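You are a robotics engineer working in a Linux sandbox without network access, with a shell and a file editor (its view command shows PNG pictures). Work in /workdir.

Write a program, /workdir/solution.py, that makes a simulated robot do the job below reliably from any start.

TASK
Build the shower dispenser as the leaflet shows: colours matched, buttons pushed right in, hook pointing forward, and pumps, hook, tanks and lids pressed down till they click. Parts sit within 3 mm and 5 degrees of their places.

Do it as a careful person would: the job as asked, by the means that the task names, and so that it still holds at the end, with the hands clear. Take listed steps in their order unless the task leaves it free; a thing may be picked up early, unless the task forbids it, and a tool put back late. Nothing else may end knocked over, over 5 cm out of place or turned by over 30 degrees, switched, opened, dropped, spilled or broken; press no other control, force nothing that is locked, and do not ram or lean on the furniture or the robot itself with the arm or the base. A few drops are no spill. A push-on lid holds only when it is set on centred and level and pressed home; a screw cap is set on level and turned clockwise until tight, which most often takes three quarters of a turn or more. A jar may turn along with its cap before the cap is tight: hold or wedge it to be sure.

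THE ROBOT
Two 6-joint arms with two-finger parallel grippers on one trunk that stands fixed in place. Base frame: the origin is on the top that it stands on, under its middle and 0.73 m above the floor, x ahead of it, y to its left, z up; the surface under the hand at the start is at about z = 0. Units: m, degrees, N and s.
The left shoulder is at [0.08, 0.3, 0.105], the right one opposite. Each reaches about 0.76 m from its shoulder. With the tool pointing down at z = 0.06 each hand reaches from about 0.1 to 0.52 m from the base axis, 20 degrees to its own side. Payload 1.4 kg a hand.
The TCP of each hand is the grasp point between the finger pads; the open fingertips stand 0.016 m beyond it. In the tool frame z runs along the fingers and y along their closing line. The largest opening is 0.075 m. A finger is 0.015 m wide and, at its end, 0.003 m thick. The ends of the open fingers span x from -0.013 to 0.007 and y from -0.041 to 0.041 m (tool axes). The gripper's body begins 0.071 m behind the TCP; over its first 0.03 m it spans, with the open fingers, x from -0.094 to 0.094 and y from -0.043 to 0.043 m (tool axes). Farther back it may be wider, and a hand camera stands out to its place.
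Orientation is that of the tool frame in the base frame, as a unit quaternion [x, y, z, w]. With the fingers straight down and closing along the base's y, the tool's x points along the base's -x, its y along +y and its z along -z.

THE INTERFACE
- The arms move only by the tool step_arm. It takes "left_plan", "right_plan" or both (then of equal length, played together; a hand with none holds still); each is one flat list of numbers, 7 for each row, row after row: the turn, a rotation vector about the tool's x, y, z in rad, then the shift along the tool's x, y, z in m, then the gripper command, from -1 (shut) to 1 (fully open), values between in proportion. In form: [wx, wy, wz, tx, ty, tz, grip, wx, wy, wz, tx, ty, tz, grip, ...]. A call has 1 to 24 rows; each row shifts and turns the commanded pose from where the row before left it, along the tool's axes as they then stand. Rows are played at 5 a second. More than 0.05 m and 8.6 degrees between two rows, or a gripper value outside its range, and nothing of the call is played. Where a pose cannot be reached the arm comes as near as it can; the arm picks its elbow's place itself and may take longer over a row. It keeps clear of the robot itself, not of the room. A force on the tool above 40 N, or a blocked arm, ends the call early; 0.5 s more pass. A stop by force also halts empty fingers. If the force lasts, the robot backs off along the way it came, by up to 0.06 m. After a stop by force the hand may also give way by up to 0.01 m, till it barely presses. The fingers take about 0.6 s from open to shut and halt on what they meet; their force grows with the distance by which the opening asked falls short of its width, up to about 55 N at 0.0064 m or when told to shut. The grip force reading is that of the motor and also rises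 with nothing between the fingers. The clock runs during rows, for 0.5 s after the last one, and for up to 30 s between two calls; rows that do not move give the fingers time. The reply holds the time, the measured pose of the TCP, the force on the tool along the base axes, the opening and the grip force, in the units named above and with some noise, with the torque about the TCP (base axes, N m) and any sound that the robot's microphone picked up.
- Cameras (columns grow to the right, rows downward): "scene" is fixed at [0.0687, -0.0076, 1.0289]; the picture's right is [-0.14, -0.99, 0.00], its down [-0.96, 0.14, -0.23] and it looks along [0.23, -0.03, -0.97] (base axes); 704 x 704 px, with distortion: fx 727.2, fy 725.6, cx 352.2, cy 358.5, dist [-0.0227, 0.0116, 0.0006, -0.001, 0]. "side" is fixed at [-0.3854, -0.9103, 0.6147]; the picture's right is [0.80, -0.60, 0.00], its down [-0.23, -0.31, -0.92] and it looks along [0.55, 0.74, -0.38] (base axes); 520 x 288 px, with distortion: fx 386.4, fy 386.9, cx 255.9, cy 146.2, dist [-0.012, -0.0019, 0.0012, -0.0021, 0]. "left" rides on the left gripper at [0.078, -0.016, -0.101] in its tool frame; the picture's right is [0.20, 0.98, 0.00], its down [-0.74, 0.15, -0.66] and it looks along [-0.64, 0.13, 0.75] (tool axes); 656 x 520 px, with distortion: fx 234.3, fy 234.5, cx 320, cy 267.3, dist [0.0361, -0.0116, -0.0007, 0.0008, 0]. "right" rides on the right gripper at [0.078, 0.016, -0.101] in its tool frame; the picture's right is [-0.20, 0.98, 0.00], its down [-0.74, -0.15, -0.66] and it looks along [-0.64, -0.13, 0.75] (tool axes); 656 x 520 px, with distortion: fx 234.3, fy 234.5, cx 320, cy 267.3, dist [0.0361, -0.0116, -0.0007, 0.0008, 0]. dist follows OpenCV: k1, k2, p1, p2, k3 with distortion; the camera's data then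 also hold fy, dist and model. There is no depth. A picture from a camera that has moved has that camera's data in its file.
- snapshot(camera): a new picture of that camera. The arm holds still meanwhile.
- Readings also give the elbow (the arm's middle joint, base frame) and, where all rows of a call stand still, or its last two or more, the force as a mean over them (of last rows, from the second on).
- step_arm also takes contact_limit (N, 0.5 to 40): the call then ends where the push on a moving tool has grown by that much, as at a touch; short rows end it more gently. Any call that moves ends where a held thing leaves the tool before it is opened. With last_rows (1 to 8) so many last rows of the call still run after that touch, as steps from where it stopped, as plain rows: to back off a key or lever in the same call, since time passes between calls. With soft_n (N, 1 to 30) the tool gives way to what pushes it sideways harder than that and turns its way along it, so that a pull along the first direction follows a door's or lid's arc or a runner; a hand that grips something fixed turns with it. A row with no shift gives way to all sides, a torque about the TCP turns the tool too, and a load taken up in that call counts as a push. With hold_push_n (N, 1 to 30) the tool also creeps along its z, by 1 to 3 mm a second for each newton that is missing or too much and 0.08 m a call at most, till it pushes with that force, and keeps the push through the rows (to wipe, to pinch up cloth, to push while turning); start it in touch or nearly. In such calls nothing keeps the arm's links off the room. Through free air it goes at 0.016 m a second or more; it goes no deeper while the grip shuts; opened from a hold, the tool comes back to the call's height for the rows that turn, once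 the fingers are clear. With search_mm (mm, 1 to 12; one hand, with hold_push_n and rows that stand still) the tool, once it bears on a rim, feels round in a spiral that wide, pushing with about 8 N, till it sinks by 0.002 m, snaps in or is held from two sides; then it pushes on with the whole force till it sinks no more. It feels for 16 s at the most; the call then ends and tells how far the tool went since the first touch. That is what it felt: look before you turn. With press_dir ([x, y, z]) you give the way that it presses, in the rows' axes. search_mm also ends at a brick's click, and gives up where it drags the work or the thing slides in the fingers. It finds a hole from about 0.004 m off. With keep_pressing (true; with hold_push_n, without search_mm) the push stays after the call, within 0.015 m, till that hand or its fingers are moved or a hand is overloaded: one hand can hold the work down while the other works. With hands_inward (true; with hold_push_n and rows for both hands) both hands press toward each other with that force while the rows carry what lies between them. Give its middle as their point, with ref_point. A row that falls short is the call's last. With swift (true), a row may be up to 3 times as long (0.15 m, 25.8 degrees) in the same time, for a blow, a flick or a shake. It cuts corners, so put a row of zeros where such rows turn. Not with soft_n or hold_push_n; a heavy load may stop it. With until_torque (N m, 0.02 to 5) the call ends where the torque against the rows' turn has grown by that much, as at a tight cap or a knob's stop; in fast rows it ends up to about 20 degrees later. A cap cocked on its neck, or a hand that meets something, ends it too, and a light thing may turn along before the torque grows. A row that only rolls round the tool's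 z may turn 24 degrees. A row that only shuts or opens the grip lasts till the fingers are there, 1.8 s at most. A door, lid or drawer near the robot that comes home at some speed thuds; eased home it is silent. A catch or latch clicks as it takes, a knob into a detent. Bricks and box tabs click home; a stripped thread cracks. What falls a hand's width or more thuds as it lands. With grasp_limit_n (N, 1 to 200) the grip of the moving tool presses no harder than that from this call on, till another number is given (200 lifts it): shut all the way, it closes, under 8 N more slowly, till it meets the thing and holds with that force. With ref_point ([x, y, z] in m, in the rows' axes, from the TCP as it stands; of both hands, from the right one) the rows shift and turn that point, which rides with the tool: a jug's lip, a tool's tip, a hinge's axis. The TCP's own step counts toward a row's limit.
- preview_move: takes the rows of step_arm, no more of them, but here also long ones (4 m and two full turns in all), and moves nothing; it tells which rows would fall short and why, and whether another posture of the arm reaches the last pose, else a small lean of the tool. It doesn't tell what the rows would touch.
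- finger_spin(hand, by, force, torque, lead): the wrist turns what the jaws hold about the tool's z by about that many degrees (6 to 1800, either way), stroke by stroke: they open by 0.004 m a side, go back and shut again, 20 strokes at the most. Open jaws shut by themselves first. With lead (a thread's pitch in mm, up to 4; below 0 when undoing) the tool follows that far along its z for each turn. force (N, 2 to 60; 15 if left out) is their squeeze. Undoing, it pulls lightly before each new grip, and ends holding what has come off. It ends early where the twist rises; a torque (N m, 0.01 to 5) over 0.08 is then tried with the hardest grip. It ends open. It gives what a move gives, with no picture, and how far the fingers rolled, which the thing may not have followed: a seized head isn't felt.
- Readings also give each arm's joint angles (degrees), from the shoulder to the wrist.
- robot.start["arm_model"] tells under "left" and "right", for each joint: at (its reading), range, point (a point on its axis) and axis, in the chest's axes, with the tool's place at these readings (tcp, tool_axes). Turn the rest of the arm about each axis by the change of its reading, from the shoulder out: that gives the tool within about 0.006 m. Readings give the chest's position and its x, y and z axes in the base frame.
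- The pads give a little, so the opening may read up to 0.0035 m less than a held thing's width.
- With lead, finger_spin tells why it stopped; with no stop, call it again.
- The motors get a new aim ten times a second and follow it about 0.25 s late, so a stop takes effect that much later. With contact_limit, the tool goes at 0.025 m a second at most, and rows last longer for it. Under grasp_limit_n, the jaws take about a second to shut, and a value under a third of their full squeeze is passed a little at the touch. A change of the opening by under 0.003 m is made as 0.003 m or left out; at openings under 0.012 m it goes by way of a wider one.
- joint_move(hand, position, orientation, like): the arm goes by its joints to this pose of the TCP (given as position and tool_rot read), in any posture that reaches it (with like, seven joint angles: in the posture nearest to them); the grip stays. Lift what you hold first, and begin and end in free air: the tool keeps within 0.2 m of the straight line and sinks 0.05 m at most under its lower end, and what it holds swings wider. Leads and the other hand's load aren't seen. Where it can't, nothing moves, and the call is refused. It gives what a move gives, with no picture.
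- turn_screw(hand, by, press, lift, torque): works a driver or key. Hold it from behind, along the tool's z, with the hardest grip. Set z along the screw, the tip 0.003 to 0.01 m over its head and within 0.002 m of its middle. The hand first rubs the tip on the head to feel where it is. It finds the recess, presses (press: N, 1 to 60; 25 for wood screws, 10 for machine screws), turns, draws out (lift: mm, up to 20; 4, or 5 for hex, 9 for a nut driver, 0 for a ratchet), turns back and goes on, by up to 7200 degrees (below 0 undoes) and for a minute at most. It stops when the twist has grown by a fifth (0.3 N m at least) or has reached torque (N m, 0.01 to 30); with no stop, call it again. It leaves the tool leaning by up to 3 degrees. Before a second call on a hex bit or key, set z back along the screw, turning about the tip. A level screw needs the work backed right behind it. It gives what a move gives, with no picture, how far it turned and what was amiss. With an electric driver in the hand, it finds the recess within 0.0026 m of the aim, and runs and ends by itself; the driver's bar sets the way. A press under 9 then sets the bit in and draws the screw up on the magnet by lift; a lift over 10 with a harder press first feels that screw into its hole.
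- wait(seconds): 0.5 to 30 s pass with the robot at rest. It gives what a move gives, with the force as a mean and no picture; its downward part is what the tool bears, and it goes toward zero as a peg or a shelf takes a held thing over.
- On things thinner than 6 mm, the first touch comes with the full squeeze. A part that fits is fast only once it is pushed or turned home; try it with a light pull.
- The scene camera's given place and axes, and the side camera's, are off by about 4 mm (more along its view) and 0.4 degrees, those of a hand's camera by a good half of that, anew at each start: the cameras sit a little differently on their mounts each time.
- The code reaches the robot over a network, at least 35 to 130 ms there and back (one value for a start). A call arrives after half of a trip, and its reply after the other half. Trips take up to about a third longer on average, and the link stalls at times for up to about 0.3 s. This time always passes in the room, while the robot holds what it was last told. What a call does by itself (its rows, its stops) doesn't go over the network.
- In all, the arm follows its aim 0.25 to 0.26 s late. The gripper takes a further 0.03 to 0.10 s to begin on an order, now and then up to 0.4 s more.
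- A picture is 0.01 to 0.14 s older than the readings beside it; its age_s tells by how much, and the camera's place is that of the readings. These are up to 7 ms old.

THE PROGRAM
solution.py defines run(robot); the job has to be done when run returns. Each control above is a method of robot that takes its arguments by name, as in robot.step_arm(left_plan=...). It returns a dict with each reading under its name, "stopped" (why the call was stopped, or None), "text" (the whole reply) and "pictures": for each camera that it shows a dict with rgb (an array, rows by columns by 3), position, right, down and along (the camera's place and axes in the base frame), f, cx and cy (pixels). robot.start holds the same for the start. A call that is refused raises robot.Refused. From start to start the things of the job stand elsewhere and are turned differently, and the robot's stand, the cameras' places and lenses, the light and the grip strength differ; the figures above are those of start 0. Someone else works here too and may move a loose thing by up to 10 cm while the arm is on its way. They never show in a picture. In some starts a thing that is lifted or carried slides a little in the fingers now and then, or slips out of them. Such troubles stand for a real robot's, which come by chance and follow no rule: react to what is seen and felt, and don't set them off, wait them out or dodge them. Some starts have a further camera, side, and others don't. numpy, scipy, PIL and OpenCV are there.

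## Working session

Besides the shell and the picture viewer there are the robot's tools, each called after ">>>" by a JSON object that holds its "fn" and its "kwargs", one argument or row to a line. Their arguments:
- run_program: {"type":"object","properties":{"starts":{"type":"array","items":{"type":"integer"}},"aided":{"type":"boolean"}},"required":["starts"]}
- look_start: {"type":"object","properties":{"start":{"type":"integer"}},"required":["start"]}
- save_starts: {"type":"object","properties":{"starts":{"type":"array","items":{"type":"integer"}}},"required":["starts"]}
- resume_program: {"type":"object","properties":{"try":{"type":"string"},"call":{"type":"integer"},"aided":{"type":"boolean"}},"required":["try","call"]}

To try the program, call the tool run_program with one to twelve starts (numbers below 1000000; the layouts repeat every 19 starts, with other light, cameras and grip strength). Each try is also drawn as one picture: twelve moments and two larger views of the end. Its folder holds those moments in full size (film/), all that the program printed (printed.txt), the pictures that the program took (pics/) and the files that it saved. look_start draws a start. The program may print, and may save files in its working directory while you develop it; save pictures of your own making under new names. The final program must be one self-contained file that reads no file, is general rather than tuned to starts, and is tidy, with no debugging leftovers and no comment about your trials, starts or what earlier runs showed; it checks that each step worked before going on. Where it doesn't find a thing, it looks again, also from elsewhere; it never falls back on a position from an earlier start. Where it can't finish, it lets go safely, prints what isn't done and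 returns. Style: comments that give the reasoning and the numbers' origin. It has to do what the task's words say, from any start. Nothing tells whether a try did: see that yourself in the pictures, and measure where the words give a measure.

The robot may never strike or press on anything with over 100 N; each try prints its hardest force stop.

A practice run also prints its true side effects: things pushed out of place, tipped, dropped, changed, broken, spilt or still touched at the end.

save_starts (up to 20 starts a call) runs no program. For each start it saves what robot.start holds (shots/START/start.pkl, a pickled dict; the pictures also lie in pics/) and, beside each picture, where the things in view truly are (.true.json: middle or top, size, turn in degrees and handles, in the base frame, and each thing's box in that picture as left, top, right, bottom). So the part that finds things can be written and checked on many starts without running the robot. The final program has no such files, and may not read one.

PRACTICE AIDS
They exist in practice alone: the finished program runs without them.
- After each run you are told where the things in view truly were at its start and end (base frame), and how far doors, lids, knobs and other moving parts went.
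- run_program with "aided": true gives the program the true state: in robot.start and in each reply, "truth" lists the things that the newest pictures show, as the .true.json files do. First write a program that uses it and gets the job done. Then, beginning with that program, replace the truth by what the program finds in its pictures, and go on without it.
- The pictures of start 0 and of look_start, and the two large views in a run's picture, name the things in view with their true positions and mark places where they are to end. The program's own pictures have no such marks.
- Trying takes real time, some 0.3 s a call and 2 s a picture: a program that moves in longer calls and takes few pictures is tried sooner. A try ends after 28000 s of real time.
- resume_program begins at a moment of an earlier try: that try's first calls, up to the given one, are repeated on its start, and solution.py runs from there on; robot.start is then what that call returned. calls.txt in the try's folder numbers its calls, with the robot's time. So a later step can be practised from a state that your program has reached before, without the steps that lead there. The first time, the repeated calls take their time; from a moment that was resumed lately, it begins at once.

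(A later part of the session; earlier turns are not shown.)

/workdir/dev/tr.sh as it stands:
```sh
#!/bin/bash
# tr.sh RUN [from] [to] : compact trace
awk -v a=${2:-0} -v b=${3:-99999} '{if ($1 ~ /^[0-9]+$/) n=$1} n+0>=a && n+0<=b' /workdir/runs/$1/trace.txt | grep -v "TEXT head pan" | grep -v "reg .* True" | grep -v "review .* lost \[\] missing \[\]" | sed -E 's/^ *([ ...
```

>>> {"fn": "run_program", "kwargs": {
  "starts": [1127,1133,1135,1136,1137,1138,1139,1140,1141,1142,1143,1144],
  "aided": true
}}

```text
start 1127: the program ran to its end; ended at 2901 s after 1306 calls; force stops 0; side effects: none; picture: runs/032_start1127/film.png
truly, at the start (base frame, m): blue push button middle [0.149, -0.266, 0.023], turned -117.0 degrees; pink push button middle [0.163, 0.201, 0.023], turned 29.0 degrees; green push button middle [0.163, 0.308, 0.023], turned -176.0 degrees; pump unit middle [0.355, -0.025, 0.024], turned -114.0 degrees; blue shampoo tank middle [0.321, -0.106, 0.039], turned 154.0 degrees; blue tank lid middle [0.238, 0.404, 0.021], turned 87.0 degrees; pump unit middle [0.273, 0.243, 0.024], turned 128.0 degrees; pink conditioner tank middle [0.344, 0.363, 0.039], turned 99.0 degrees; pink tank lid middle [0.359, -0.2, 0.021], turned 93.0 degrees; pump unit middle [0.285, -0.284, 0.024], turned -157.0 degrees; green body wash tank middle [0.356, 0.21, 0.039], turned -70.0 degrees; green tank lid middle [0.272, -0.2, 0.021], turned -90.0 degrees; flannel hook middle [0.184, -0.115, 0.036], turned -90.0 degrees; dispenser leaflet middle [0.535, 0.166, 0.133], turned -90.0 degrees; brown work board middle [0.272, 0.075, 0.01], turned -90.0 degrees; dispenser body middle [0.268, 0.062, 0.057], turned -90.0 degrees
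truly, at the end (base frame, m): blue push button middle [0.23, 0.139, 0.037], turned 90.0 degrees; pink push button middle [0.23, 0.075, 0.037], turned 90.0 degrees; green push button middle [0.148, 0.047, 0.023], turned -159.0 degrees; pump unit middle [0.275, 0.011, 0.055], turned -174.0 degrees; blue shampoo tank middle [0.319, -0.106, 0.039], turned 160.0 degrees; blue tank lid middle [0.237, 0.405, 0.021], turned 87.0 degrees; pump unit middle [0.275, 0.139, 0.055], turned 174.0 degrees; pink conditioner tank middle [0.175, -0.168, 0.039], turned -122.0 degrees; pink tank lid middle [0.358, -0.199, 0.021], turned 93.0 degrees; pump unit middle [0.275, 0.075, 0.055], turned -151.0 degrees; green body wash tank middle [0.355, 0.21, 0.039], turned -76.0 degrees; green tank lid middle [0.271, -0.199, 0.021], turned -90.0 degrees; flannel hook middle [0.244, -0.126, 0.036], turned 60.0 degrees
failed <run_path>.Trouble: the green button does not go home
Not done: green button, hook, blue tank, pink tank, green tank, blue lid, pink lid, green lid.

start 1133: the program ran to its end; ended at 1578 s after 669 calls; force stops 0; side effects: none; picture: runs/032_start1133/film.png
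truly, at the start (base frame, m): blue push button middle [0.288, -0.363, 0.023], turned -170.0 degrees; pink push button middle [0.271, 0.116, 0.023], turned -60.0 degrees; green push button middle [0.195, 0.258, 0.023], turned -41.0 degrees; pump unit middle [0.418, -0.132, 0.024], turned -134.0 degrees; blue shampoo tank middle [0.337, -0.199, 0.039], turned 164.0 degrees; blue tank lid middle [0.322, 0.28, 0.021], turned -90.0 degrees; pump unit middle [0.362, 0.147, 0.024], turned 107.0 degrees; pink conditioner tank middle [0.431, 0.287, 0.039], turned -104.0 degrees; pink tank lid middle [0.412, -0.325, 0.021], turned -90.0 degrees; pump unit middle [0.42, -0.381, 0.024], turned -128.0 degrees; green body wash tank middle [0.432, 0.123, 0.039], turned 40.0 degrees; green tank lid middle [0.322, -0.3, 0.021], turned -90.0 degrees; flannel hook middle [0.227, -0.28, 0.02], turned 149.0 degrees; small yellow t-shirt middle [0.407, 0.479, 0.028], its own corners (two of the hem, then the upper outer ends) [[0.344, 0.497, 0.002], [0.373, 0.41, 0.002], [0.403, 0.383, 0.001], [0.363, 0.561, 0.001]], the middle of its top edge [0.507, 0.458, 0.002], 20% lying open; dispenser body middle [0.318, -0.038, 0.057], turned -90.0 degrees; brown work board middle [0.322, -0.025, 0.01], turned -90.0 degrees
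truly, at the end (base frame, m): blue push button middle [0.281, 0.039, 0.037], turned 90.0 degrees; pink push button middle [0.281, -0.025, 0.037], turned -90.0 degrees; green push button middle [0.281, -0.089, 0.037], turned -90.0 degrees; pump unit middle [0.326, -0.089, 0.055], turned -33.0 degrees; blue shampoo tank middle [0.326, 0.039, 0.11], turned 90.0 degrees; blue tank lid middle [0.326, 0.039, 0.16], turned 179.0 degrees; pump unit middle [0.326, -0.025, 0.055], turned 152.0 degrees; pink conditioner tank middle [0.326, -0.025, 0.11], turned 90.0 degrees; pink tank lid middle [0.326, -0.025, 0.16], turned 0.0 degrees; pump unit middle [0.326, 0.039, 0.055], turned 173.0 degrees; green body wash tank middle [0.326, -0.089, 0.11], turned -89.0 degrees; green tank lid middle [0.326, -0.089, 0.16], turned -89.0 degrees; flannel hook middle [0.31, -0.135, 0.062], turned -90.0 degrees
All parts are in their places.

start 1135: the program ran to its end; ended at 1566 s after 678 calls; force stops 0; side effects: none; picture: runs/032_start1135/film.png
truly, at the start (base frame, m): blue push button middle [0.175, -0.229, 0.023], turned 20.0 degrees; pink push button middle [0.221, 0.249, 0.023], turned -119.0 degrees; green push button middle [0.156, 0.361, 0.023], turned 118.0 degrees; pump unit middle [0.407, -0.008, 0.024], turned 140.0 degrees; blue shampoo tank middle [0.305, -0.093, 0.039], turned 4.0 degrees; blue tank lid middle [0.272, 0.38, 0.021], turned -90.0 degrees; pump unit middle [0.342, 0.116, 0.024], turned 150.0 degrees; pink conditioner tank middle [0.392, 0.397, 0.039], turned -14.0 degrees; pink tank lid middle [0.378, -0.29, 0.02], turned -57.0 degrees; pump unit middle [0.095, 0.038, 0.012], turned 166.0 degrees; green body wash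 tank middle [0.39, 0.242, 0.039], turned -1.0 degrees; green tank lid middle [0.278, -0.233, 0.021], turned 83.0 degrees; flannel hook middle [0.178, -0.09, 0.02], turned 141.0 degrees; dispenser leaflet middle [0.542, 0.075, 0.133], turned -90.0 degrees; brown work board middle [0.272, 0.075, 0.01], turned -90.0 degrees; dispenser body middle [0.268, 0.062, 0.057], turned -90.0 degrees
truly, at the end (base frame, m): blue push button middle [0.231, 0.139, 0.037], turned 90.0 degrees; pink push button middle [0.231, 0.075, 0.037], turned -90.0 degrees; green push button middle [0.231, 0.012, 0.037], turned -90.0 degrees; pump unit middle [0.276, 0.075, 0.055], turned -176.0 degrees; blue shampoo tank middle [0.276, 0.139, 0.11], turned 90.0 degrees; blue tank lid middle [0.276, 0.139, 0.16], turned 91.0 degrees; pump unit middle [0.276, 0.011, 0.055], turned -152.0 degrees; pink conditioner tank middle [0.276, 0.075, 0.11], turned 180.0 degrees; pink tank lid middle [0.276, 0.075, 0.16], turned 89.0 degrees; pump unit middle [0.276, 0.139, 0.055], turned 42.0 degrees; green body wash tank middle [0.276, 0.011, 0.11], turned -90.0 degrees; green tank lid middle [0.276, 0.011, 0.16], turned 0.0 degrees; flannel hook middle [0.26, -0.035, 0.062], turned -90.0 degrees; small yellow t-shirt middle [0.357, 0.579, 0.028], its own corners (two of the hem, then the upper outer ends) [[0.294, 0.597, 0.002], [0.323, 0.51, 0.002], [0.353, 0.483, 0.001], [0.313, 0.661, 0.001]], the middle of its top edge [0.457, 0.558, 0.002], 20% lying open
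All parts are in their places.

start 1136: the program ran to its end; ended at 1476 s after 630 calls; force stops 0; side effects: none; picture: runs/032_start1136/film.png
truly, at the start (base frame, m): blue push button middle [0.238, -0.326, 0.023], turned -46.0 degrees; pink push button middle [0.22, 0.22, 0.023], turned 1.0 degrees; green push button middle [0.224, 0.291, 0.023], turned 43.0 degrees; pump unit middle [0.32, 0.176, 0.024], turned 90.0 degrees; blue shampoo tank middle [0.441, -0.185, 0.039], turned 2.0 degrees; blue tank lid middle [0.328, 0.32, 0.021], turned 56.0 degrees; pump unit middle [0.501, 0.327, 0.012], turned -63.0 degrees; pink conditioner tank middle [0.412, 0.305, 0.06], turned -90.0 degrees; pink tank lid middle [0.424, -0.342, 0.019], turned -115.0 degrees; pump unit middle [0.37, -0.136, 0.024], turned -102.0 degrees; green body wash tank middle [0.401, 0.194, 0.039], turned -174.0 degrees; green tank lid middle [0.319, -0.32, 0.021], turned -82.0 degrees; flannel hook middle [0.296, -0.216, 0.02], turned 178.0 degrees; small yellow t-shirt middle [0.407, 0.529, 0.028], its own corners (two of the hem, then the upper outer ends) [[0.344, 0.547, 0.002], [0.373, 0.46, 0.002], [0.403, 0.433, 0.001], [0.363, 0.611, 0.001]], the middle of its top edge [0.507, 0.508, 0.002], 20% lying open; brown work board middle [0.322, 0.025, 0.01], turned -90.0 degrees; dispenser body middle [0.317, 0.012, 0.057], turned -90.0 degrees
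truly, at the end (base frame, m): blue push button middle [0.28, 0.088, 0.037], turned -90.0 degrees; pink push button middle [0.28, 0.025, 0.037], turned 90.0 degrees; green push button middle [0.28, -0.04, 0.037], turned -90.0 degrees; pump unit middle [0.325, -0.039, 0.055], turned -157.0 degrees; blue shampoo tank middle [0.325, 0.089, 0.11], turned 180.0 degrees; blue tank lid middle [0.325, 0.089, 0.16], turned -90.0 degrees; pump unit middle [0.325, 0.089, 0.055], turned -174.0 degrees; pink conditioner tank middle [0.325, 0.025, 0.11], turned 180.0 degrees; pink tank lid middle [0.325, 0.025, 0.16], turned 0.0 degrees; pump unit middle [0.325, 0.025, 0.055], turned 172.0 degrees; green body wash tank middle [0.325, -0.039, 0.11], turned -90.0 degrees; green tank lid middle [0.325, -0.039, 0.16], turned 90.0 degrees; flannel hook middle [0.31, -0.086, 0.062], turned -90.0 degrees
All parts are in their places.

start 1137: the program ran to its end; ended at 1481 s after 649 calls; force stops 0; side effects: none; picture: runs/032_start1137/film.png
truly, at the start (base frame, m): blue push button middle [0.187, -0.495, 0.023], turned 79.0 degrees; pink push button middle [0.251, -0.036, 0.023], turned -161.0 degrees; green push button middle [0.237, 0.085, 0.023], turned -90.0 degrees; pump unit middle [0.404, -0.242, 0.024], turned 64.0 degrees; blue shampoo tank middle [0.45, -0.429, 0.039], turned 1.0 degrees; blue tank lid middle [0.295, 0.146, 0.021], turned 174.0 degrees; pump unit middle [0.409, -0.176, 0.024], turned 106.0 degrees; pink conditioner tank middle [0.356, 0.051, 0.039], turned -73.0 degrees; pink tank lid middle [0.436, -0.503, 0.021], turned -81.0 degrees; pump unit middle [0.324, -0.509, 0.024], turned 154.0 degrees; green body wash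 tank middle [0.445, -0.057, 0.04], turned -157.0 degrees; green tank lid middle [0.322, -0.45, 0.021], turned -90.0 degrees; flannel hook middle [0.256, -0.385, 0.02], turned -147.0 degrees; small yellow t-shirt middle [0.407, 0.329, 0.028], its own corners (two of the hem, then the upper outer ends) [[0.344, 0.347, 0.002], [0.373, 0.26, 0.002], [0.403, 0.233, 0.001], [0.363, 0.411, 0.001]], the middle of its top edge [0.507, 0.308, 0.002], 20% lying open; dispenser body middle [0.318, -0.188, 0.057], turned -90.0 degrees; brown work board middle [0.322, -0.175, 0.01], turned -90.0 degrees
truly, at the end (base frame, m): blue push button middle [0.28, -0.112, 0.037], turned 90.0 degrees; pink push button middle [0.28, -0.175, 0.037], turned -90.0 degrees; green push button middle [0.28, -0.24, 0.037], turned -90.0 degrees; pump unit middle [0.325, -0.175, 0.055], turned 138.0 degrees; blue shampoo tank middle [0.325, -0.111, 0.11], turned 90.0 degrees; blue tank lid middle [0.325, -0.111, 0.16], turned -90.0 degrees; pump unit middle [0.325, -0.239, 0.055], turned 116.0 degrees; pink conditioner tank middle [0.325, -0.175, 0.11], turned -180.0 degrees; pink tank lid middle [0.325, -0.175, 0.16], turned -90.0 degrees; pump unit middle [0.325, -0.111, 0.055], turned 146.0 degrees; green body wash tank middle [0.325, -0.239, 0.11], turned 90.0 degrees; green tank lid middle [0.325, -0.239, 0.16], turned -89.0 degrees; flannel hook middle [0.31, -0.286, 0.062], turned -89.0 degrees
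All parts are in their places.

start 1138: the program ran to its end; ended at 1698 s after 755 calls; force stops 0; side effects: none; picture: runs/032_start1138/film.png
truly, at the start (base frame, m): blue push button middle [0.226, -0.283, 0.023], turned -72.0 degrees; pink push button middle [0.237, 0.205, 0.023], turned -90.0 degrees; green push button middle [0.204, 0.301, 0.023], turned 19.0 degrees; pump unit middle [0.432, 0.121, 0.024], turned -31.0 degrees; blue shampoo tank middle [0.377, -0.165, 0.039], turned 81.0 degrees; blue tank lid middle [0.356, 0.353, 0.021], turned 18.0 degrees; pump unit middle [0.293, 0.193, 0.024], turned 159.0 degrees; pink conditioner tank middle [0.441, 0.307, 0.039], turned 19.0 degrees; pink tank lid middle [0.431, -0.303, 0.021], turned -150.0 degrees; pump unit middle [0.452, -0.141, 0.024], turned -14.0 degrees; green body wash tank middle [0.441, 0.191, 0.039], turned -12.0 degrees; green tank lid middle [0.342, -0.275, 0.021], turned -147.0 degrees; flannel hook middle [0.234, -0.165, 0.036], turned -90.0 degrees; small yellow t-shirt middle [0.407, 0.529, 0.028], its own corners (two of the hem, then the upper outer ends) [[0.344, 0.547, 0.002], [0.373, 0.46, 0.002], [0.403, 0.433, 0.001], [0.363, 0.611, 0.001]], the middle of its top edge [0.507, 0.508, 0.002], 20% lying open; brown work board middle [0.322, 0.025, 0.01], turned -90.0 degrees; dispenser body middle [0.318, 0.012, 0.057], turned -90.0 degrees
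truly, at the end (base frame, m): blue push button middle [0.28, 0.089, 0.037], turned 90.0 degrees; pink push button middle [0.28, 0.025, 0.037], turned 90.0 degrees; green push button middle [0.28, -0.039, 0.037], turned -90.0 degrees; pump unit middle [0.325, 0.089, 0.055], turned 173.0 degrees; blue shampoo tank middle [0.325, 0.089, 0.11], turned 90.0 degrees; blue tank lid middle [0.325, 0.089, 0.16], turned -180.0 degrees; pump unit middle [0.325, 0.025, 0.055], turned 176.0 degrees; pink conditioner tank middle [0.325, 0.025, 0.11], turned -180.0 degrees; pink tank lid middle [0.325, 0.025, 0.16], turned -90.0 degrees; pump unit middle [0.325, -0.039, 0.055], turned -155.0 degrees; green body wash tank middle [0.325, -0.039, 0.11], turned 180.0 degrees; green tank lid middle [0.325, -0.039, 0.16], turned 0.0 degrees; flannel hook middle [0.31, -0.085, 0.062], turned -90.0 degrees
All parts are in their places.

start 1139: the program ran to its end; ended at 1472 s after 636 calls; force stops 0; side effects: none; picture: runs/032_start1139/film.png
truly, at the start (base frame, m): blue push button middle [0.147, -0.228, 0.023], turned 138.0 degrees; pink push button middle [0.206, 0.229, 0.023], turned 164.0 degrees; green push button middle [0.15, 0.329, 0.023], turned -23.0 degrees; pump unit middle [0.434, 0.247, 0.012], turned 0.0 degrees; blue shampoo tank middle [0.355, -0.114, 0.039], turned 136.0 degrees; blue tank lid middle [0.272, 0.38, 0.021], turned -90.0 degrees; pump unit middle [0.34, 0.149, 0.024], turned -162.0 degrees; pink conditioner tank middle [0.355, 0.318, 0.039], turned -22.0 degrees; pink tank lid middle [0.393, -0.239, 0.021], turned 128.0 degrees; pump unit middle [0.427, -0.171, 0.017], turned -26.0 degrees; green body wash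 tank middle [0.323, 0.224, 0.039], turned -36.0 degrees; green tank lid middle [0.263, -0.272, 0.021], turned -92.0 degrees; flannel hook middle [0.228, -0.125, 0.02], turned -122.0 degrees; dispenser leaflet middle [0.542, 0.075, 0.133], turned -90.0 degrees; dispenser body middle [0.268, 0.062, 0.057], turned -90.0 degrees; brown work board middle [0.272, 0.075, 0.01], turned -90.0 degrees
truly, at the end (base frame, m): blue push button middle [0.23, 0.139, 0.037], turned -90.0 degrees; pink push button middle [0.23, 0.075, 0.037], turned 91.0 degrees; green push button middle [0.23, 0.011, 0.037], turned 90.0 degrees; pump unit middle [0.275, 0.139, 0.055], turned -92.0 degrees; blue shampoo tank middle [0.275, 0.139, 0.11], turned 90.0 degrees; blue tank lid middle [0.275, 0.139, 0.16], turned 90.0 degrees; pump unit middle [0.275, 0.075, 0.055], turned 170.0 degrees; pink conditioner tank middle [0.275, 0.075, 0.11], turned 179.0 degrees; pink tank lid middle [0.275, 0.075, 0.16], turned 179.0 degrees; pump unit middle [0.275, 0.011, 0.055], turned -178.0 degrees; green body wash tank middle [0.275, 0.011, 0.11], turned -90.0 degrees; green tank lid middle [0.275, 0.011, 0.16], turned -180.0 degrees; flannel hook middle [0.26, -0.035, 0.062], turned -90.0 degrees; small yellow t-shirt middle [0.357, 0.579, 0.028], its own corners (two of the hem, then the upper outer ends) [[0.294, 0.597, 0.002], [0.323, 0.51, 0.002], [0.353, 0.483, 0.001], [0.313, 0.661, 0.001]], the middle of its top edge [0.457, 0.558, 0.002], 20% lying open
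All parts are in their places.

start 1140: the program ran to its end; ended at 1461 s after 639 calls; force stops 0; side effects: none; picture: runs/032_start1140/film.png
truly, at the start (base frame, m): blue push button middle [0.257, -0.278, 0.023], turned 70.0 degrees; pink push button middle [0.255, 0.2, 0.023], turned 135.0 degrees; green push button middle [0.196, 0.261, 0.023], turned 82.0 degrees; pump unit middle [0.488, 0.269, 0.012], turned 53.0 degrees; blue shampoo tank middle [0.366, -0.174, 0.039], turned 85.0 degrees; blue tank lid middle [0.31, 0.34, 0.021], turned -80.0 degrees; pump unit middle [0.336, 0.217, 0.024], turned 64.0 degrees; pink conditioner tank middle [0.412, 0.305, 0.06], turned -90.0 degrees; pink tank lid middle [0.448, -0.261, 0.021], turned -148.0 degrees; pump unit middle [0.356, -0.303, 0.024], turned 158.0 degrees; green body wash tank middle [0.408, 0.168, 0.039], turned 168.0 degrees; green tank lid middle [0.322, -0.25, 0.021], turned -90.0 degrees; flannel hook middle [0.242, -0.149, 0.02], turned -110.0 degrees; small yellow t-shirt middle [0.407, 0.529, 0.028], its own corners (two of the hem, then the upper outer ends) [[0.344, 0.547, 0.002], [0.373, 0.46, 0.002], [0.403, 0.433, 0.001], [0.363, 0.611, 0.001]], the middle of its top edge [0.507, 0.508, 0.002], 20% lying open; brown work board middle [0.322, 0.025, 0.01], turned -90.0 degrees; dispenser body middle [0.318, 0.012, 0.057], turned -90.0 degrees
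truly, at the end (base frame, m): blue push button middle [0.28, 0.089, 0.037], turned -90.0 degrees; pink push button middle [0.28, 0.025, 0.037], turned 90.0 degrees; green push button middle [0.28, -0.038, 0.037], turned 90.0 degrees; pump unit middle [0.325, 0.026, 0.055], turned 174.0 degrees; blue shampoo tank middle [0.325, 0.09, 0.11], turned 89.0 degrees; blue tank lid middle [0.325, 0.09, 0.16], turned -90.0 degrees; pump unit middle [0.325, 0.09, 0.055], turned -155.0 degrees; pink conditioner tank middle [0.325, 0.026, 0.11], turned -180.0 degrees; pink tank lid middle [0.325, 0.026, 0.16], turned -89.0 degrees; pump unit middle [0.325, -0.038, 0.055], turned -151.0 degrees; green body wash tank middle [0.325, -0.038, 0.11], turned -90.0 degrees; green tank lid middle [0.325, -0.038, 0.16], turned -90.0 degrees; flannel hook middle [0.31, -0.085, 0.062], turned -90.0 degrees
truly, parts that move: teal gift box inner wall turns from 90 (shut) to 0 (open) degrees: -0 at the start, -0 to -0 on the way, -0 at the end
All parts are in their places.

start 1141: the program ran to its end; ended at 1469 s after 669 calls; force stops 0; side effects: none; picture: runs/032_start1141/film.png
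truly, at the start (base frame, m): blue push button middle [0.226, -0.324, 0.023], turned -95.0 degrees; pink push button middle [0.218, 0.113, 0.023], turned -90.0 degrees; green push button middle [0.252, 0.262, 0.023], turned -32.0 degrees; pump unit middle [0.415, -0.134, 0.024], turned -130.0 degrees; blue shampoo tank middle [0.42, -0.199, 0.039], turned -2.0 degrees; blue tank lid middle [0.322, 0.28, 0.021], turned -90.0 degrees; pump unit middle [0.406, -0.08, 0.024], turned -160.0 degrees; pink conditioner tank middle [0.455, 0.279, 0.039], turned -35.0 degrees; pink tank lid middle [0.352, -0.407, 0.016], turned -162.0 degrees; pump unit middle [0.488, -0.26, 0.012], turned 54.0 degrees; green body wash tank middle [0.393, 0.173, 0.039], turned 174.0 degrees; green tank lid middle [0.308, -0.319, 0.021], turned 180.0 degrees; flannel hook middle [0.277, -0.196, 0.02], turned -80.0 degrees; small yellow t-shirt middle [0.407, 0.479, 0.028], its own corners (two of the hem, then the upper outer ends) [[0.344, 0.497, 0.002], [0.373, 0.41, 0.002], [0.403, 0.383, 0.001], [0.363, 0.561, 0.001]], the middle of its top edge [0.507, 0.458, 0.002], 20% lying open; dispenser body middle [0.318, -0.038, 0.057], turned -90.0 degrees; brown work board middle [0.322, -0.025, 0.01], turned -90.0 degrees
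truly, at the end (base frame, m): blue push button middle [0.281, 0.038, 0.037], turned 90.0 degrees; pink push button middle [0.281, -0.025, 0.037], turned -90.0 degrees; green push button middle [0.281, -0.089, 0.037], turned -90.0 degrees; pump unit middle [0.326, -0.089, 0.055], turned 179.0 degrees; blue shampoo tank middle [0.326, 0.039, 0.11], turned 89.0 degrees; blue tank lid middle [0.326, 0.039, 0.16], turned 89.0 degrees; pump unit middle [0.326, 0.039, 0.055], turned -140.0 degrees; pink conditioner tank middle [0.326, -0.025, 0.11], turned -90.0 degrees; pink tank lid middle [0.326, -0.025, 0.16], turned 1.0 degrees; pump unit middle [0.326, -0.025, 0.055], turned 42.0 degrees; green body wash tank middle [0.326, -0.089, 0.11], turned -90.0 degrees; green tank lid middle [0.326, -0.089, 0.16], turned 0.0 degrees; flannel hook middle [0.31, -0.136, 0.062], turned -90.0 degrees
All parts are in their places.

start 1142: the program ran to its end; ended at 1506 s after 684 calls; force stops 3, the hardest at 40 N; side effects: none; picture: runs/032_start1142/film.png
truly, at the start (base frame, m): blue push button middle [0.274, -0.345, 0.019], turned 6.0 degrees; pink push button middle [0.234, 0.187, 0.023], turned -90.0 degrees; green push button middle [0.237, 0.285, 0.023], turned -90.0 degrees; pump unit middle [0.293, 0.221, 0.024], turned -171.0 degrees; blue shampoo tank middle [0.432, -0.167, 0.039], turned -2.0 degrees; blue tank lid middle [0.322, 0.33, 0.021], turned -90.0 degrees; pump unit middle [0.333, 0.265, 0.024], turned -88.0 degrees; pink conditioner tank middle [0.448, 0.263, 0.039], turned -11.0 degrees; pink tank lid middle [0.412, -0.275, 0.021], turned -90.0 degrees; pump unit middle [0.426, -0.351, 0.017], turned -142.0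 degrees; green body wash tank middle [0.412, 0.158, 0.039], turned -44.0 degrees; green tank lid middle [0.325, -0.235, 0.021], turned 149.0 degrees; flannel hook middle [0.254, -0.186, 0.02], turned -158.0 degrees; small yellow t-shirt middle [0.407, 0.529, 0.028], its own corners (two of the hem, then the upper outer ends) [[0.344, 0.547, 0.002], [0.373, 0.46, 0.002], [0.403, 0.433, 0.001], [0.363, 0.611, 0.001]], the middle of its top edge [0.507, 0.508, 0.002], 20% lying open; brown work board middle [0.322, 0.025, 0.01], turned -90.0 degrees; dispenser body middle [0.318, 0.012, 0.057], turned -90.0 degrees
truly, at the end (base frame, m): blue push button middle [0.28, 0.089, 0.037], turned 90.0 degrees; pink push button middle [0.28, 0.025, 0.037], turned -90.0 degrees; green push button middle [0.28, -0.038, 0.037], turned -90.0 degrees; pump unit middle [0.325, 0.025, 0.055], turned 144.0 degrees; blue shampoo tank middle [0.325, 0.089, 0.11], turned 90.0 degrees; blue tank lid middle [0.325, 0.089, 0.16], turned 90.0 degrees; pump unit middle [0.325, -0.039, 0.055], turned 178.0 degrees; pink conditioner tank middle [0.325, 0.025, 0.11], turned -90.0 degrees; pink tank lid middle [0.325, 0.025, 0.16], turned -90.0 degrees; pump unit middle [0.325, 0.089, 0.055], turned 152.0 degrees; green body wash tank middle [0.325, -0.039, 0.11], turned -90.0 degrees; green tank lid middle [0.325, -0.039, 0.16], turned 90.0 degrees; flannel hook middle [0.31, -0.085, 0.062], turned -90.0 degrees
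Setback: the right arm was stopped (stopped in row 2 (right hand): the force on the tool passed its limit at 40 N (the readings are from after the stop); the commanded pose is now the measured one).
Setback: the right arm was stopped (stopped in row 4 (right hand): the force on the tool passed its limit at 40 N (the readings are from after the stop); the commanded pose is now the measured one).
Setback: the right arm was stopped (stopped in row 5 (right hand): the force on the tool passed its limit at 40 N (the readings are from after the stop); the commanded pose is now the measured one).
All parts are in their places.

start 1143: the program ran to its end; ended at 1703 s after 746 calls; force stops 0; side effects: none; picture: runs/032_start1143/film.png
truly, at the start (base frame, m): blue push button middle [0.226, -0.241, 0.023], turned -123.0 degrees; pink push button middle [0.277, 0.244, 0.023], turned 51.0 degrees; green push button middle [0.198, 0.365, 0.023], turned -33.0 degrees; pump unit middle [0.45, 0.158, 0.024], turned 148.0 degrees; blue shampoo tank middle [0.412, -0.125, 0.06], turned -90.0 degrees; blue tank lid middle [0.305, 0.404, 0.021], turned 13.0 degrees; pump unit middle [0.477, 0.294, 0.017], turned 23.0 degrees; pink conditioner tank middle [0.445, 0.368, 0.039], turned 40.0 degrees; pink tank lid middle [0.451, -0.293, 0.018], turned 179.0 degrees; pump unit middle [0.347, -0.276, 0.024], turned 133.0 degrees; green body wash tank middle [0.369, 0.285, 0.039], turned 175.0 degrees; green tank lid middle [0.335, -0.153, 0.021], turned -134.0 degrees; flannel hook middle [0.235, -0.136, 0.02], turned 91.0 degrees; dispenser body middle [0.318, 0.062, 0.057], turned -90.0 degrees; brown work board middle [0.322, 0.075, 0.01], turned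 -90.0 degrees; small yellow t-shirt middle [0.407, 0.579, 0.028], its own corners (two of the hem, then the upper outer ends) [[0.344, 0.597, 0.002], [0.373, 0.51, 0.002], [0.403, 0.483, 0.001], [0.363, 0.661, 0.001]], the middle of its top edge [0.507, 0.558, 0.002], 20% lying open
truly, at the end (base frame, m): blue push button middle [0.281, 0.139, 0.037], turned -90.0 degrees; pink push button middle [0.281, 0.075, 0.037], turned 90.0 degrees; green push button middle [0.281, 0.011, 0.037], turned 90.0 degrees; pump unit middle [0.326, 0.011, 0.055], turned 155.0 degrees; blue shampoo tank middle [0.326, 0.139, 0.11], turned -90.0 degrees; blue tank lid middle [0.326, 0.139, 0.16], turned -179.0 degrees; pump unit middle [0.326, 0.075, 0.055], turned 139.0 degrees; pink conditioner tank middle [0.326, 0.075, 0.11], turned -90.0 degrees; pink tank lid middle [0.326, 0.075, 0.16], turned 0.0 degrees; pump unit middle [0.326, 0.139, 0.055], turned -159.0 degrees; green body wash tank middle [0.326, 0.011, 0.11], turned -90.0 degrees; green tank lid middle [0.326, 0.011, 0.16], turned -180.0 degrees; flannel hook middle [0.31, -0.035, 0.062], turned -90.0 degrees
Setback: the pink button has shifted in the fingers.
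Setback: the pink button has shifted in the fingers.
All parts are in their places.

start 1144: the program ran to its end; ended at 1417 s after 630 calls; force stops 0; side effects: none; picture: runs/032_start1144/film.png
truly, at the start (base frame, m): blue push button middle [0.237, -0.235, 0.023], turned -90.0 degrees; pink push button middle [0.237, 0.148, 0.023], turned 145.0 degrees; green push button middle [0.223, 0.231, 0.023], turned 12.0 degrees; pump unit middle [0.343, 0.172, 0.024], turned -130.0 degrees; blue shampoo tank middle [0.412, -0.175, 0.06], turned -90.0 degrees; blue tank lid middle [0.322, 0.33, 0.021], turned -90.0 degrees; pump unit middle [0.472, 0.328, 0.018], turned 26.0 degrees; pink conditioner tank middle [0.406, 0.328, 0.039], turned -82.0 degrees; pink tank lid middle [0.439, -0.302, 0.021], turned -179.0 degrees; pump unit middle [0.462, -0.115, 0.024], turned -93.0 degrees; green body wash tank middle [0.446, 0.207, 0.039], turned 9.0 degrees; green tank lid middle [0.33, -0.272, 0.021], turned -78.0 degrees; flannel hook middle [0.267, -0.168, 0.02], turned -72.0 degrees; small yellow t-shirt middle [0.407, 0.529, 0.028], its own corners (two of the hem, then the upper outer ends) [[0.344, 0.547, 0.002], [0.373, 0.46, 0.002], [0.403, 0.433, 0.001], [0.363, 0.611, 0.001]], the middle of its top edge [0.507, 0.508, 0.002], 20% lying open; brown work board middle [0.322, 0.025, 0.01], turned -90.0 degrees; dispenser body middle [0.318, 0.012, 0.057], turned -90.0 degrees
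truly, at the end (base frame, m): blue push button middle [0.28, 0.089, 0.037], turned -90.0 degrees; pink push button middle [0.281, 0.025, 0.037], turned 90.0 degrees; green push button middle [0.28, -0.038, 0.037], turned -90.0 degrees; pump unit middle [0.326, 0.025, 0.055], turned 175.0 degrees; blue shampoo tank middle [0.325, 0.089, 0.11], turned -90.0 degrees; blue tank lid middle [0.325, 0.089, 0.16], turned 91.0 degrees; pump unit middle [0.326, -0.039, 0.055], turned 172.0 degrees; pink conditioner tank middle [0.326, 0.025, 0.11], turned -180.0 degrees; pink tank lid middle [0.326, 0.025, 0.16], turned -90.0 degrees; pump unit middle [0.325, 0.089, 0.055], turned -93.0 degrees; green body wash tank middle [0.326, -0.039, 0.11], turned -90.0 degrees; green tank lid middle [0.326, -0.039, 0.16], turned -90.0 degrees; flannel hook middle [0.31, -0.085, 0.062], turned -90.0 degrees
All parts are in their places.
```

```bash
cd /workdir/runs; ../dev/tr.sh 032_start1127 300 620 | grep "ADVANCE\|unblock\|place\|SHOVE\|TROUBLE" | cut -c1-120 | head -70; echo; wc -l /tmp/gh1.out; grep -c " ok " /tmp/gh1.out; grep FAIL /tmp/gh1.out; pgrep -f ghost2 | wc -l
```

```text
305 place stage [-30 -180 34] up[0 0 1] lean 0
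312 ADVANCE ['green button']
315 unblock green button 14.3
325 place stage [-90 -230 39] up[-1 0 0] lean 20
332 ADVANCE ['green button']
336 unblock green button 11.6
345 place stage [110 330 23] up[0 0 1] lean 40
361 place stage [-100 -40 23] up[0 0 1] lean 21
376 place stage [-100 -40 23] up[0 0 1] lean 22
391 place stage [-100 -40 23] up[0 0 1] lean 21
397 ADVANCE ['green button']
400 unblock green button 4.8
409 place stage [-100 -40 23] up[0 0 1] lean 22
422 place stage [-100 -40 23] up[0 0 1] lean 21
436 place stage [-100 -40 23] up[0 0 1] lean 21
449 place stage [-100 -40 23] up[0 0 1] lean 21
455 ADVANCE ['green button']
458 unblock green button 4.8
467 place stage [-100 -40 23] up[0 0 1] lean 21
481 place stage [-100 -40 23] up[0 0 1] lean 21
495 place stage [-100 -40 23] up[0 0 1] lean 22
510 place stage [-100 -40 23] up[0 0 1] lean 22
516 ADVANCE ['green button']
519 unblock green button 4.8
528 place stage [-100 -40 23] up[0 0 1] lean 21
542 place stage [-100 -40 23] up[0 0 1] lean 21
557 place stage [-100 -40 23] up[0 0 1] lean 21
571 place stage [-100 -40 23] up[0 0 1] lean 21
577 ADVANCE ['green button']
580 unblock green button 4.8
589 place stage [-100 -40 23] up[0 0 1] lean 21
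603 place stage [-100 -40 23] up[0 0 1] lean 21
616 place stage [-100 -40 23] up[0 0 1] lean 21

181 /tmp/gh1.out
178
166 FAIL there were too many setbacks puts 6 aside 0 shove 0 trouble 31 max attempts 32 cpu 38
232 FAIL the pump does not go home puts 5 aside 1 shove 0 trouble 24 max attempts 25 cpu 84
0
```

```bash
cd /workdir/runs; grep -n "TROUBLE" 032_start1142/trace.txt | cut -c1-80; n=$(grep "TROUBLE" 032_start1142/trace.txt | head -1 | awk '{print $1}'); ../dev/tr.sh 032_start1142 $((n-22)) $((n+45)) | cut -c1-150
```

```text
722: 608 1349.9 TROUBLE the right arm was stopped (stopped in row 2 (right hand)
735: 620 1369.2 TROUBLE the right arm was stopped (stopped in row 4 (right hand)
748: 632 1387.9 TROUBLE the right arm was stopped (stopped in row 5 (right hand)
586 settle x3 0.8 [0.03 0.08 -0.06 0.20 0.75 -0.43]
587 hand 0.80/49 [0.00 0.03 0.02 -0.04 -0.01 0.03] gap 53.0
587 true [5 -50 170] tilt 3 yaw 90.0, est-true [0.9 0.1 -1.2]
587 gate [-0.15 0.15 -0.08 -0.11 0.06 -0.18]
588 glide [-0.2 0.47 2.37] F [2.9 4 3.1]
589 bear 4 [-1.77 -0.43 0.61] F [-1.8 -3.3 0.8] lag 2.0
591 hand 0.79/49 [0.01 -0.04 -0.03 0.09 0.03 -0.09] gap 53.0
591 true [4 -50 165] tilt 4 yaw 90.0, est-true [1.1 -0.3 -1.4]
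591 sink True [-2.37 0.65 1.62]
592 fingers 61.0 -> 61.1 0.0
593 glide [1.21 4.34 -1.85] F [-1.8 -4.8 -3.5]
593 ADVANCE ['pink lid', 'green lid']
593 push green lid right cost 2.2 lean 20
595 measure 2.9 0.87/62 [0.54 5.61 -0.03 -2.49 0.62 2.88] true [4 -50 164] tilt 7 yaw 90.0, est-true [1 -0.4 -1.1]
598 settle x3 0.6 [0.12 0.11 -0.11 0.00 0.12 -1.52]
599 glide [-0.63 -0.73 3.78] F [2.2 3.4 3.6]
600 bear 10 [-0.82 -0.89 2.18] F [-2.1 -2 5.3] lag 3.7
601 bear 18 [-1.24 -1.36 0.88] F [0.4 0.4 17.5] lag 6.0
602 bear 25 [-2.8 -3.17 -2.22] F [1 0.5 24.1] lag 7.5
603 bear 31 [-3.06 -2.53 -6.02] F [2.1 2.2 29.9] lag 9.0
604 bear 37 [-3.19 -2.81 -6.83] F [-0.6 1.1 36.2] lag 10.3
605 TEXT stopped in row 2 (right hand): the force on the tool passed its limit at 40 N (the readings are from after the stop); the commanded pose is n
608 glide [-0.62 -0.48 -2.79] F [-2.1 -3.8 -4.9]
608 TROUBLE the right arm was stopped (stopped in row 2 (right hand): the force on the tool passed its limit at 40 N (the readings are from after the 
608 ADVANCE ['pink lid', 'green lid']
608 push green lid right cost 2.4 lean 20
610 measure 1.5 0.78/54 [0.77 4.24 0.27 -0.48 0.65 1.48] true [5 -50 163] tilt 7 yaw 90.0, est-true [2 -0.3 -1.5]
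611 settle x1 0.5 [-0.10 -0.32 0.20 -0.19 0.41 -0.13]
612 glide [-0.31 -0.2 4.03] F [3.8 4.2 4.3]
613 bear 10 [-0.81 -0.39 2.47] F [-2.5 -1.5 6.4] lag 2.8
614 bear 18 [-1.35 -0.44 1.36] F [1.5 0.5 19] lag 4.7
615 bear 25 [-2.93 -1.98 -2.7] F [2.1 0.9 25.3] lag 6.1
616 bear 31 [-2.4 -2.58 -5.7] F [1.7 1.5 30.6] lag 7.6
617 TEXT stopped in row 4 (right hand): the force on the tool passed its limit at 40 N (the readings are from after the stop); the commanded pose is n
620 glide [-0.03 -0.21 -1.23] F [-3.6 -3.9 -4.1]
620 TROUBLE the right arm was stopped (stopped in row 4 (right hand): the force on the tool passed its limit at 40 N (the readings are from after the 
620 ADVANCE ['pink lid', 'green lid']
620 push green lid right cost 3.1 lean 25
622 measure 1.2 0.79/63 [-0.25 4.45 -0.27 -0.65 0.19 1.24] true [5 -50 163] tilt 7 yaw 90.0, est-true [1.9 -0.8 -1.8]
623 settle x1 0.9 [-0.15 -0.43 0.50 -0.74 -0.32 0.17]
624 glide [0.73 -0.64 3.72] F [3.7 2.5 3.6]
625 bear 10 [0.52 -1.03 1.96] F [-4 -4.1 4.6] lag 3.1
626 bear 18 [-0.88 -1.14 1.01] F [-0.2 0.4 17] lag 4.6
627 bear 25 [-1.64 -2.81 -4.09] F [1.5 -0.1 22.4] lag 5.7
628 bear 31 [-1.15 -3.25 -6.16] F [1.8 3.4 31.7] lag 7.5
629 TEXT stopped in row 5 (right hand): the force on the tool passed its limit at 40 N (the readings are from after the stop); the commanded pose is n
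632 glide [-0.81 -0.05 -2.26] F [-2.1 -3.5 -3.2]
632 TROUBLE the right arm was stopped (stopped in row 5 (right hand): the force on the tool passed its limit at 40 N (the readings are from after the 
632 ADVANCE ['pink lid', 'green lid']
632 push green lid right cost 3.2 lean 20
634 measure 3.9 0.94/63 [0.48 5.03 -0.26 -1.56 0.31 3.85] true [6 -50 164] tilt 6 yaw 90.0, est-true [-0.1 -0.7 -0.1]
635 settle x1 1.0 [-0.09 -0.23 -0.22 -0.62 0.63 0.32]
636 glide [-0.13 0.68 4.47] F [2 3.2 4.6]
637 bear 10 [-1.2 1.17 2.78] F [-0.9 -1.7 7.9] lag 2.9
638 bear 18 [-1.77 0.33 1.58] F [1.6 1.3 18.8] lag 4.7
639 bear 25 [-2.72 -1.08 -2.71] F [1 1.6 23.4] lag 6.2
640 TEXT heard: snap
640 bear 31 [-3.39 -1.27 -8.71] F [1.8 1 29.6] lag 7.5
642 glide [-0.58 0.23 -3.29] F [-3.2 -2.9 -3.1]
642 HOME green lid true [7 -51 160] tilt 0 yaw 90.0, est-true [0.5 0 0]
642 ADVANCE ['pink lid']
645 pick pink lid [94 -287 21] up[-0 -0 1] cost 2.9 right lean 30 w54 true [94 -287 21] tilt 0 yaw -90.0, est-true [0.4 -0.4 -0.2]
645 pick pink lid [94 -287 21] up[-0 -0 1] cost 2.9 right lean 30 w54 true [94 -287 21] tilt 0 yaw -90.0, est-true [0.4 -0.4 -0.2]
648 pick pink lid [94 -287 21] up[-0 0 1] cost 2.3 right lean 30 w54 true [94 -287 21] tilt 0 yaw -90.0, est-true [0.1 -0.1 -0.2]
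649 settle x1 0.7 [-0.77 0.01 0.16 2.70 0.40 5.64]
650 glide [-1.02 0.29 0.15] F [1.2 -1.2 1.1]
651 fingers 0.0 -> 53.0 55.1
652 glide [-0.4 0.69 3.46] F [0 0.7 -2.1]
653 hand 0.76/51 [-0.05 -2.12 0.09 1.17 0.07 0.80] gap 53.0
653 true [94 -287 60] tilt 0 yaw -90.0, est-true [0.3 0.3 -1]
653 place SEAT4 [7 13 162] up[0 0 1] lean 28
```

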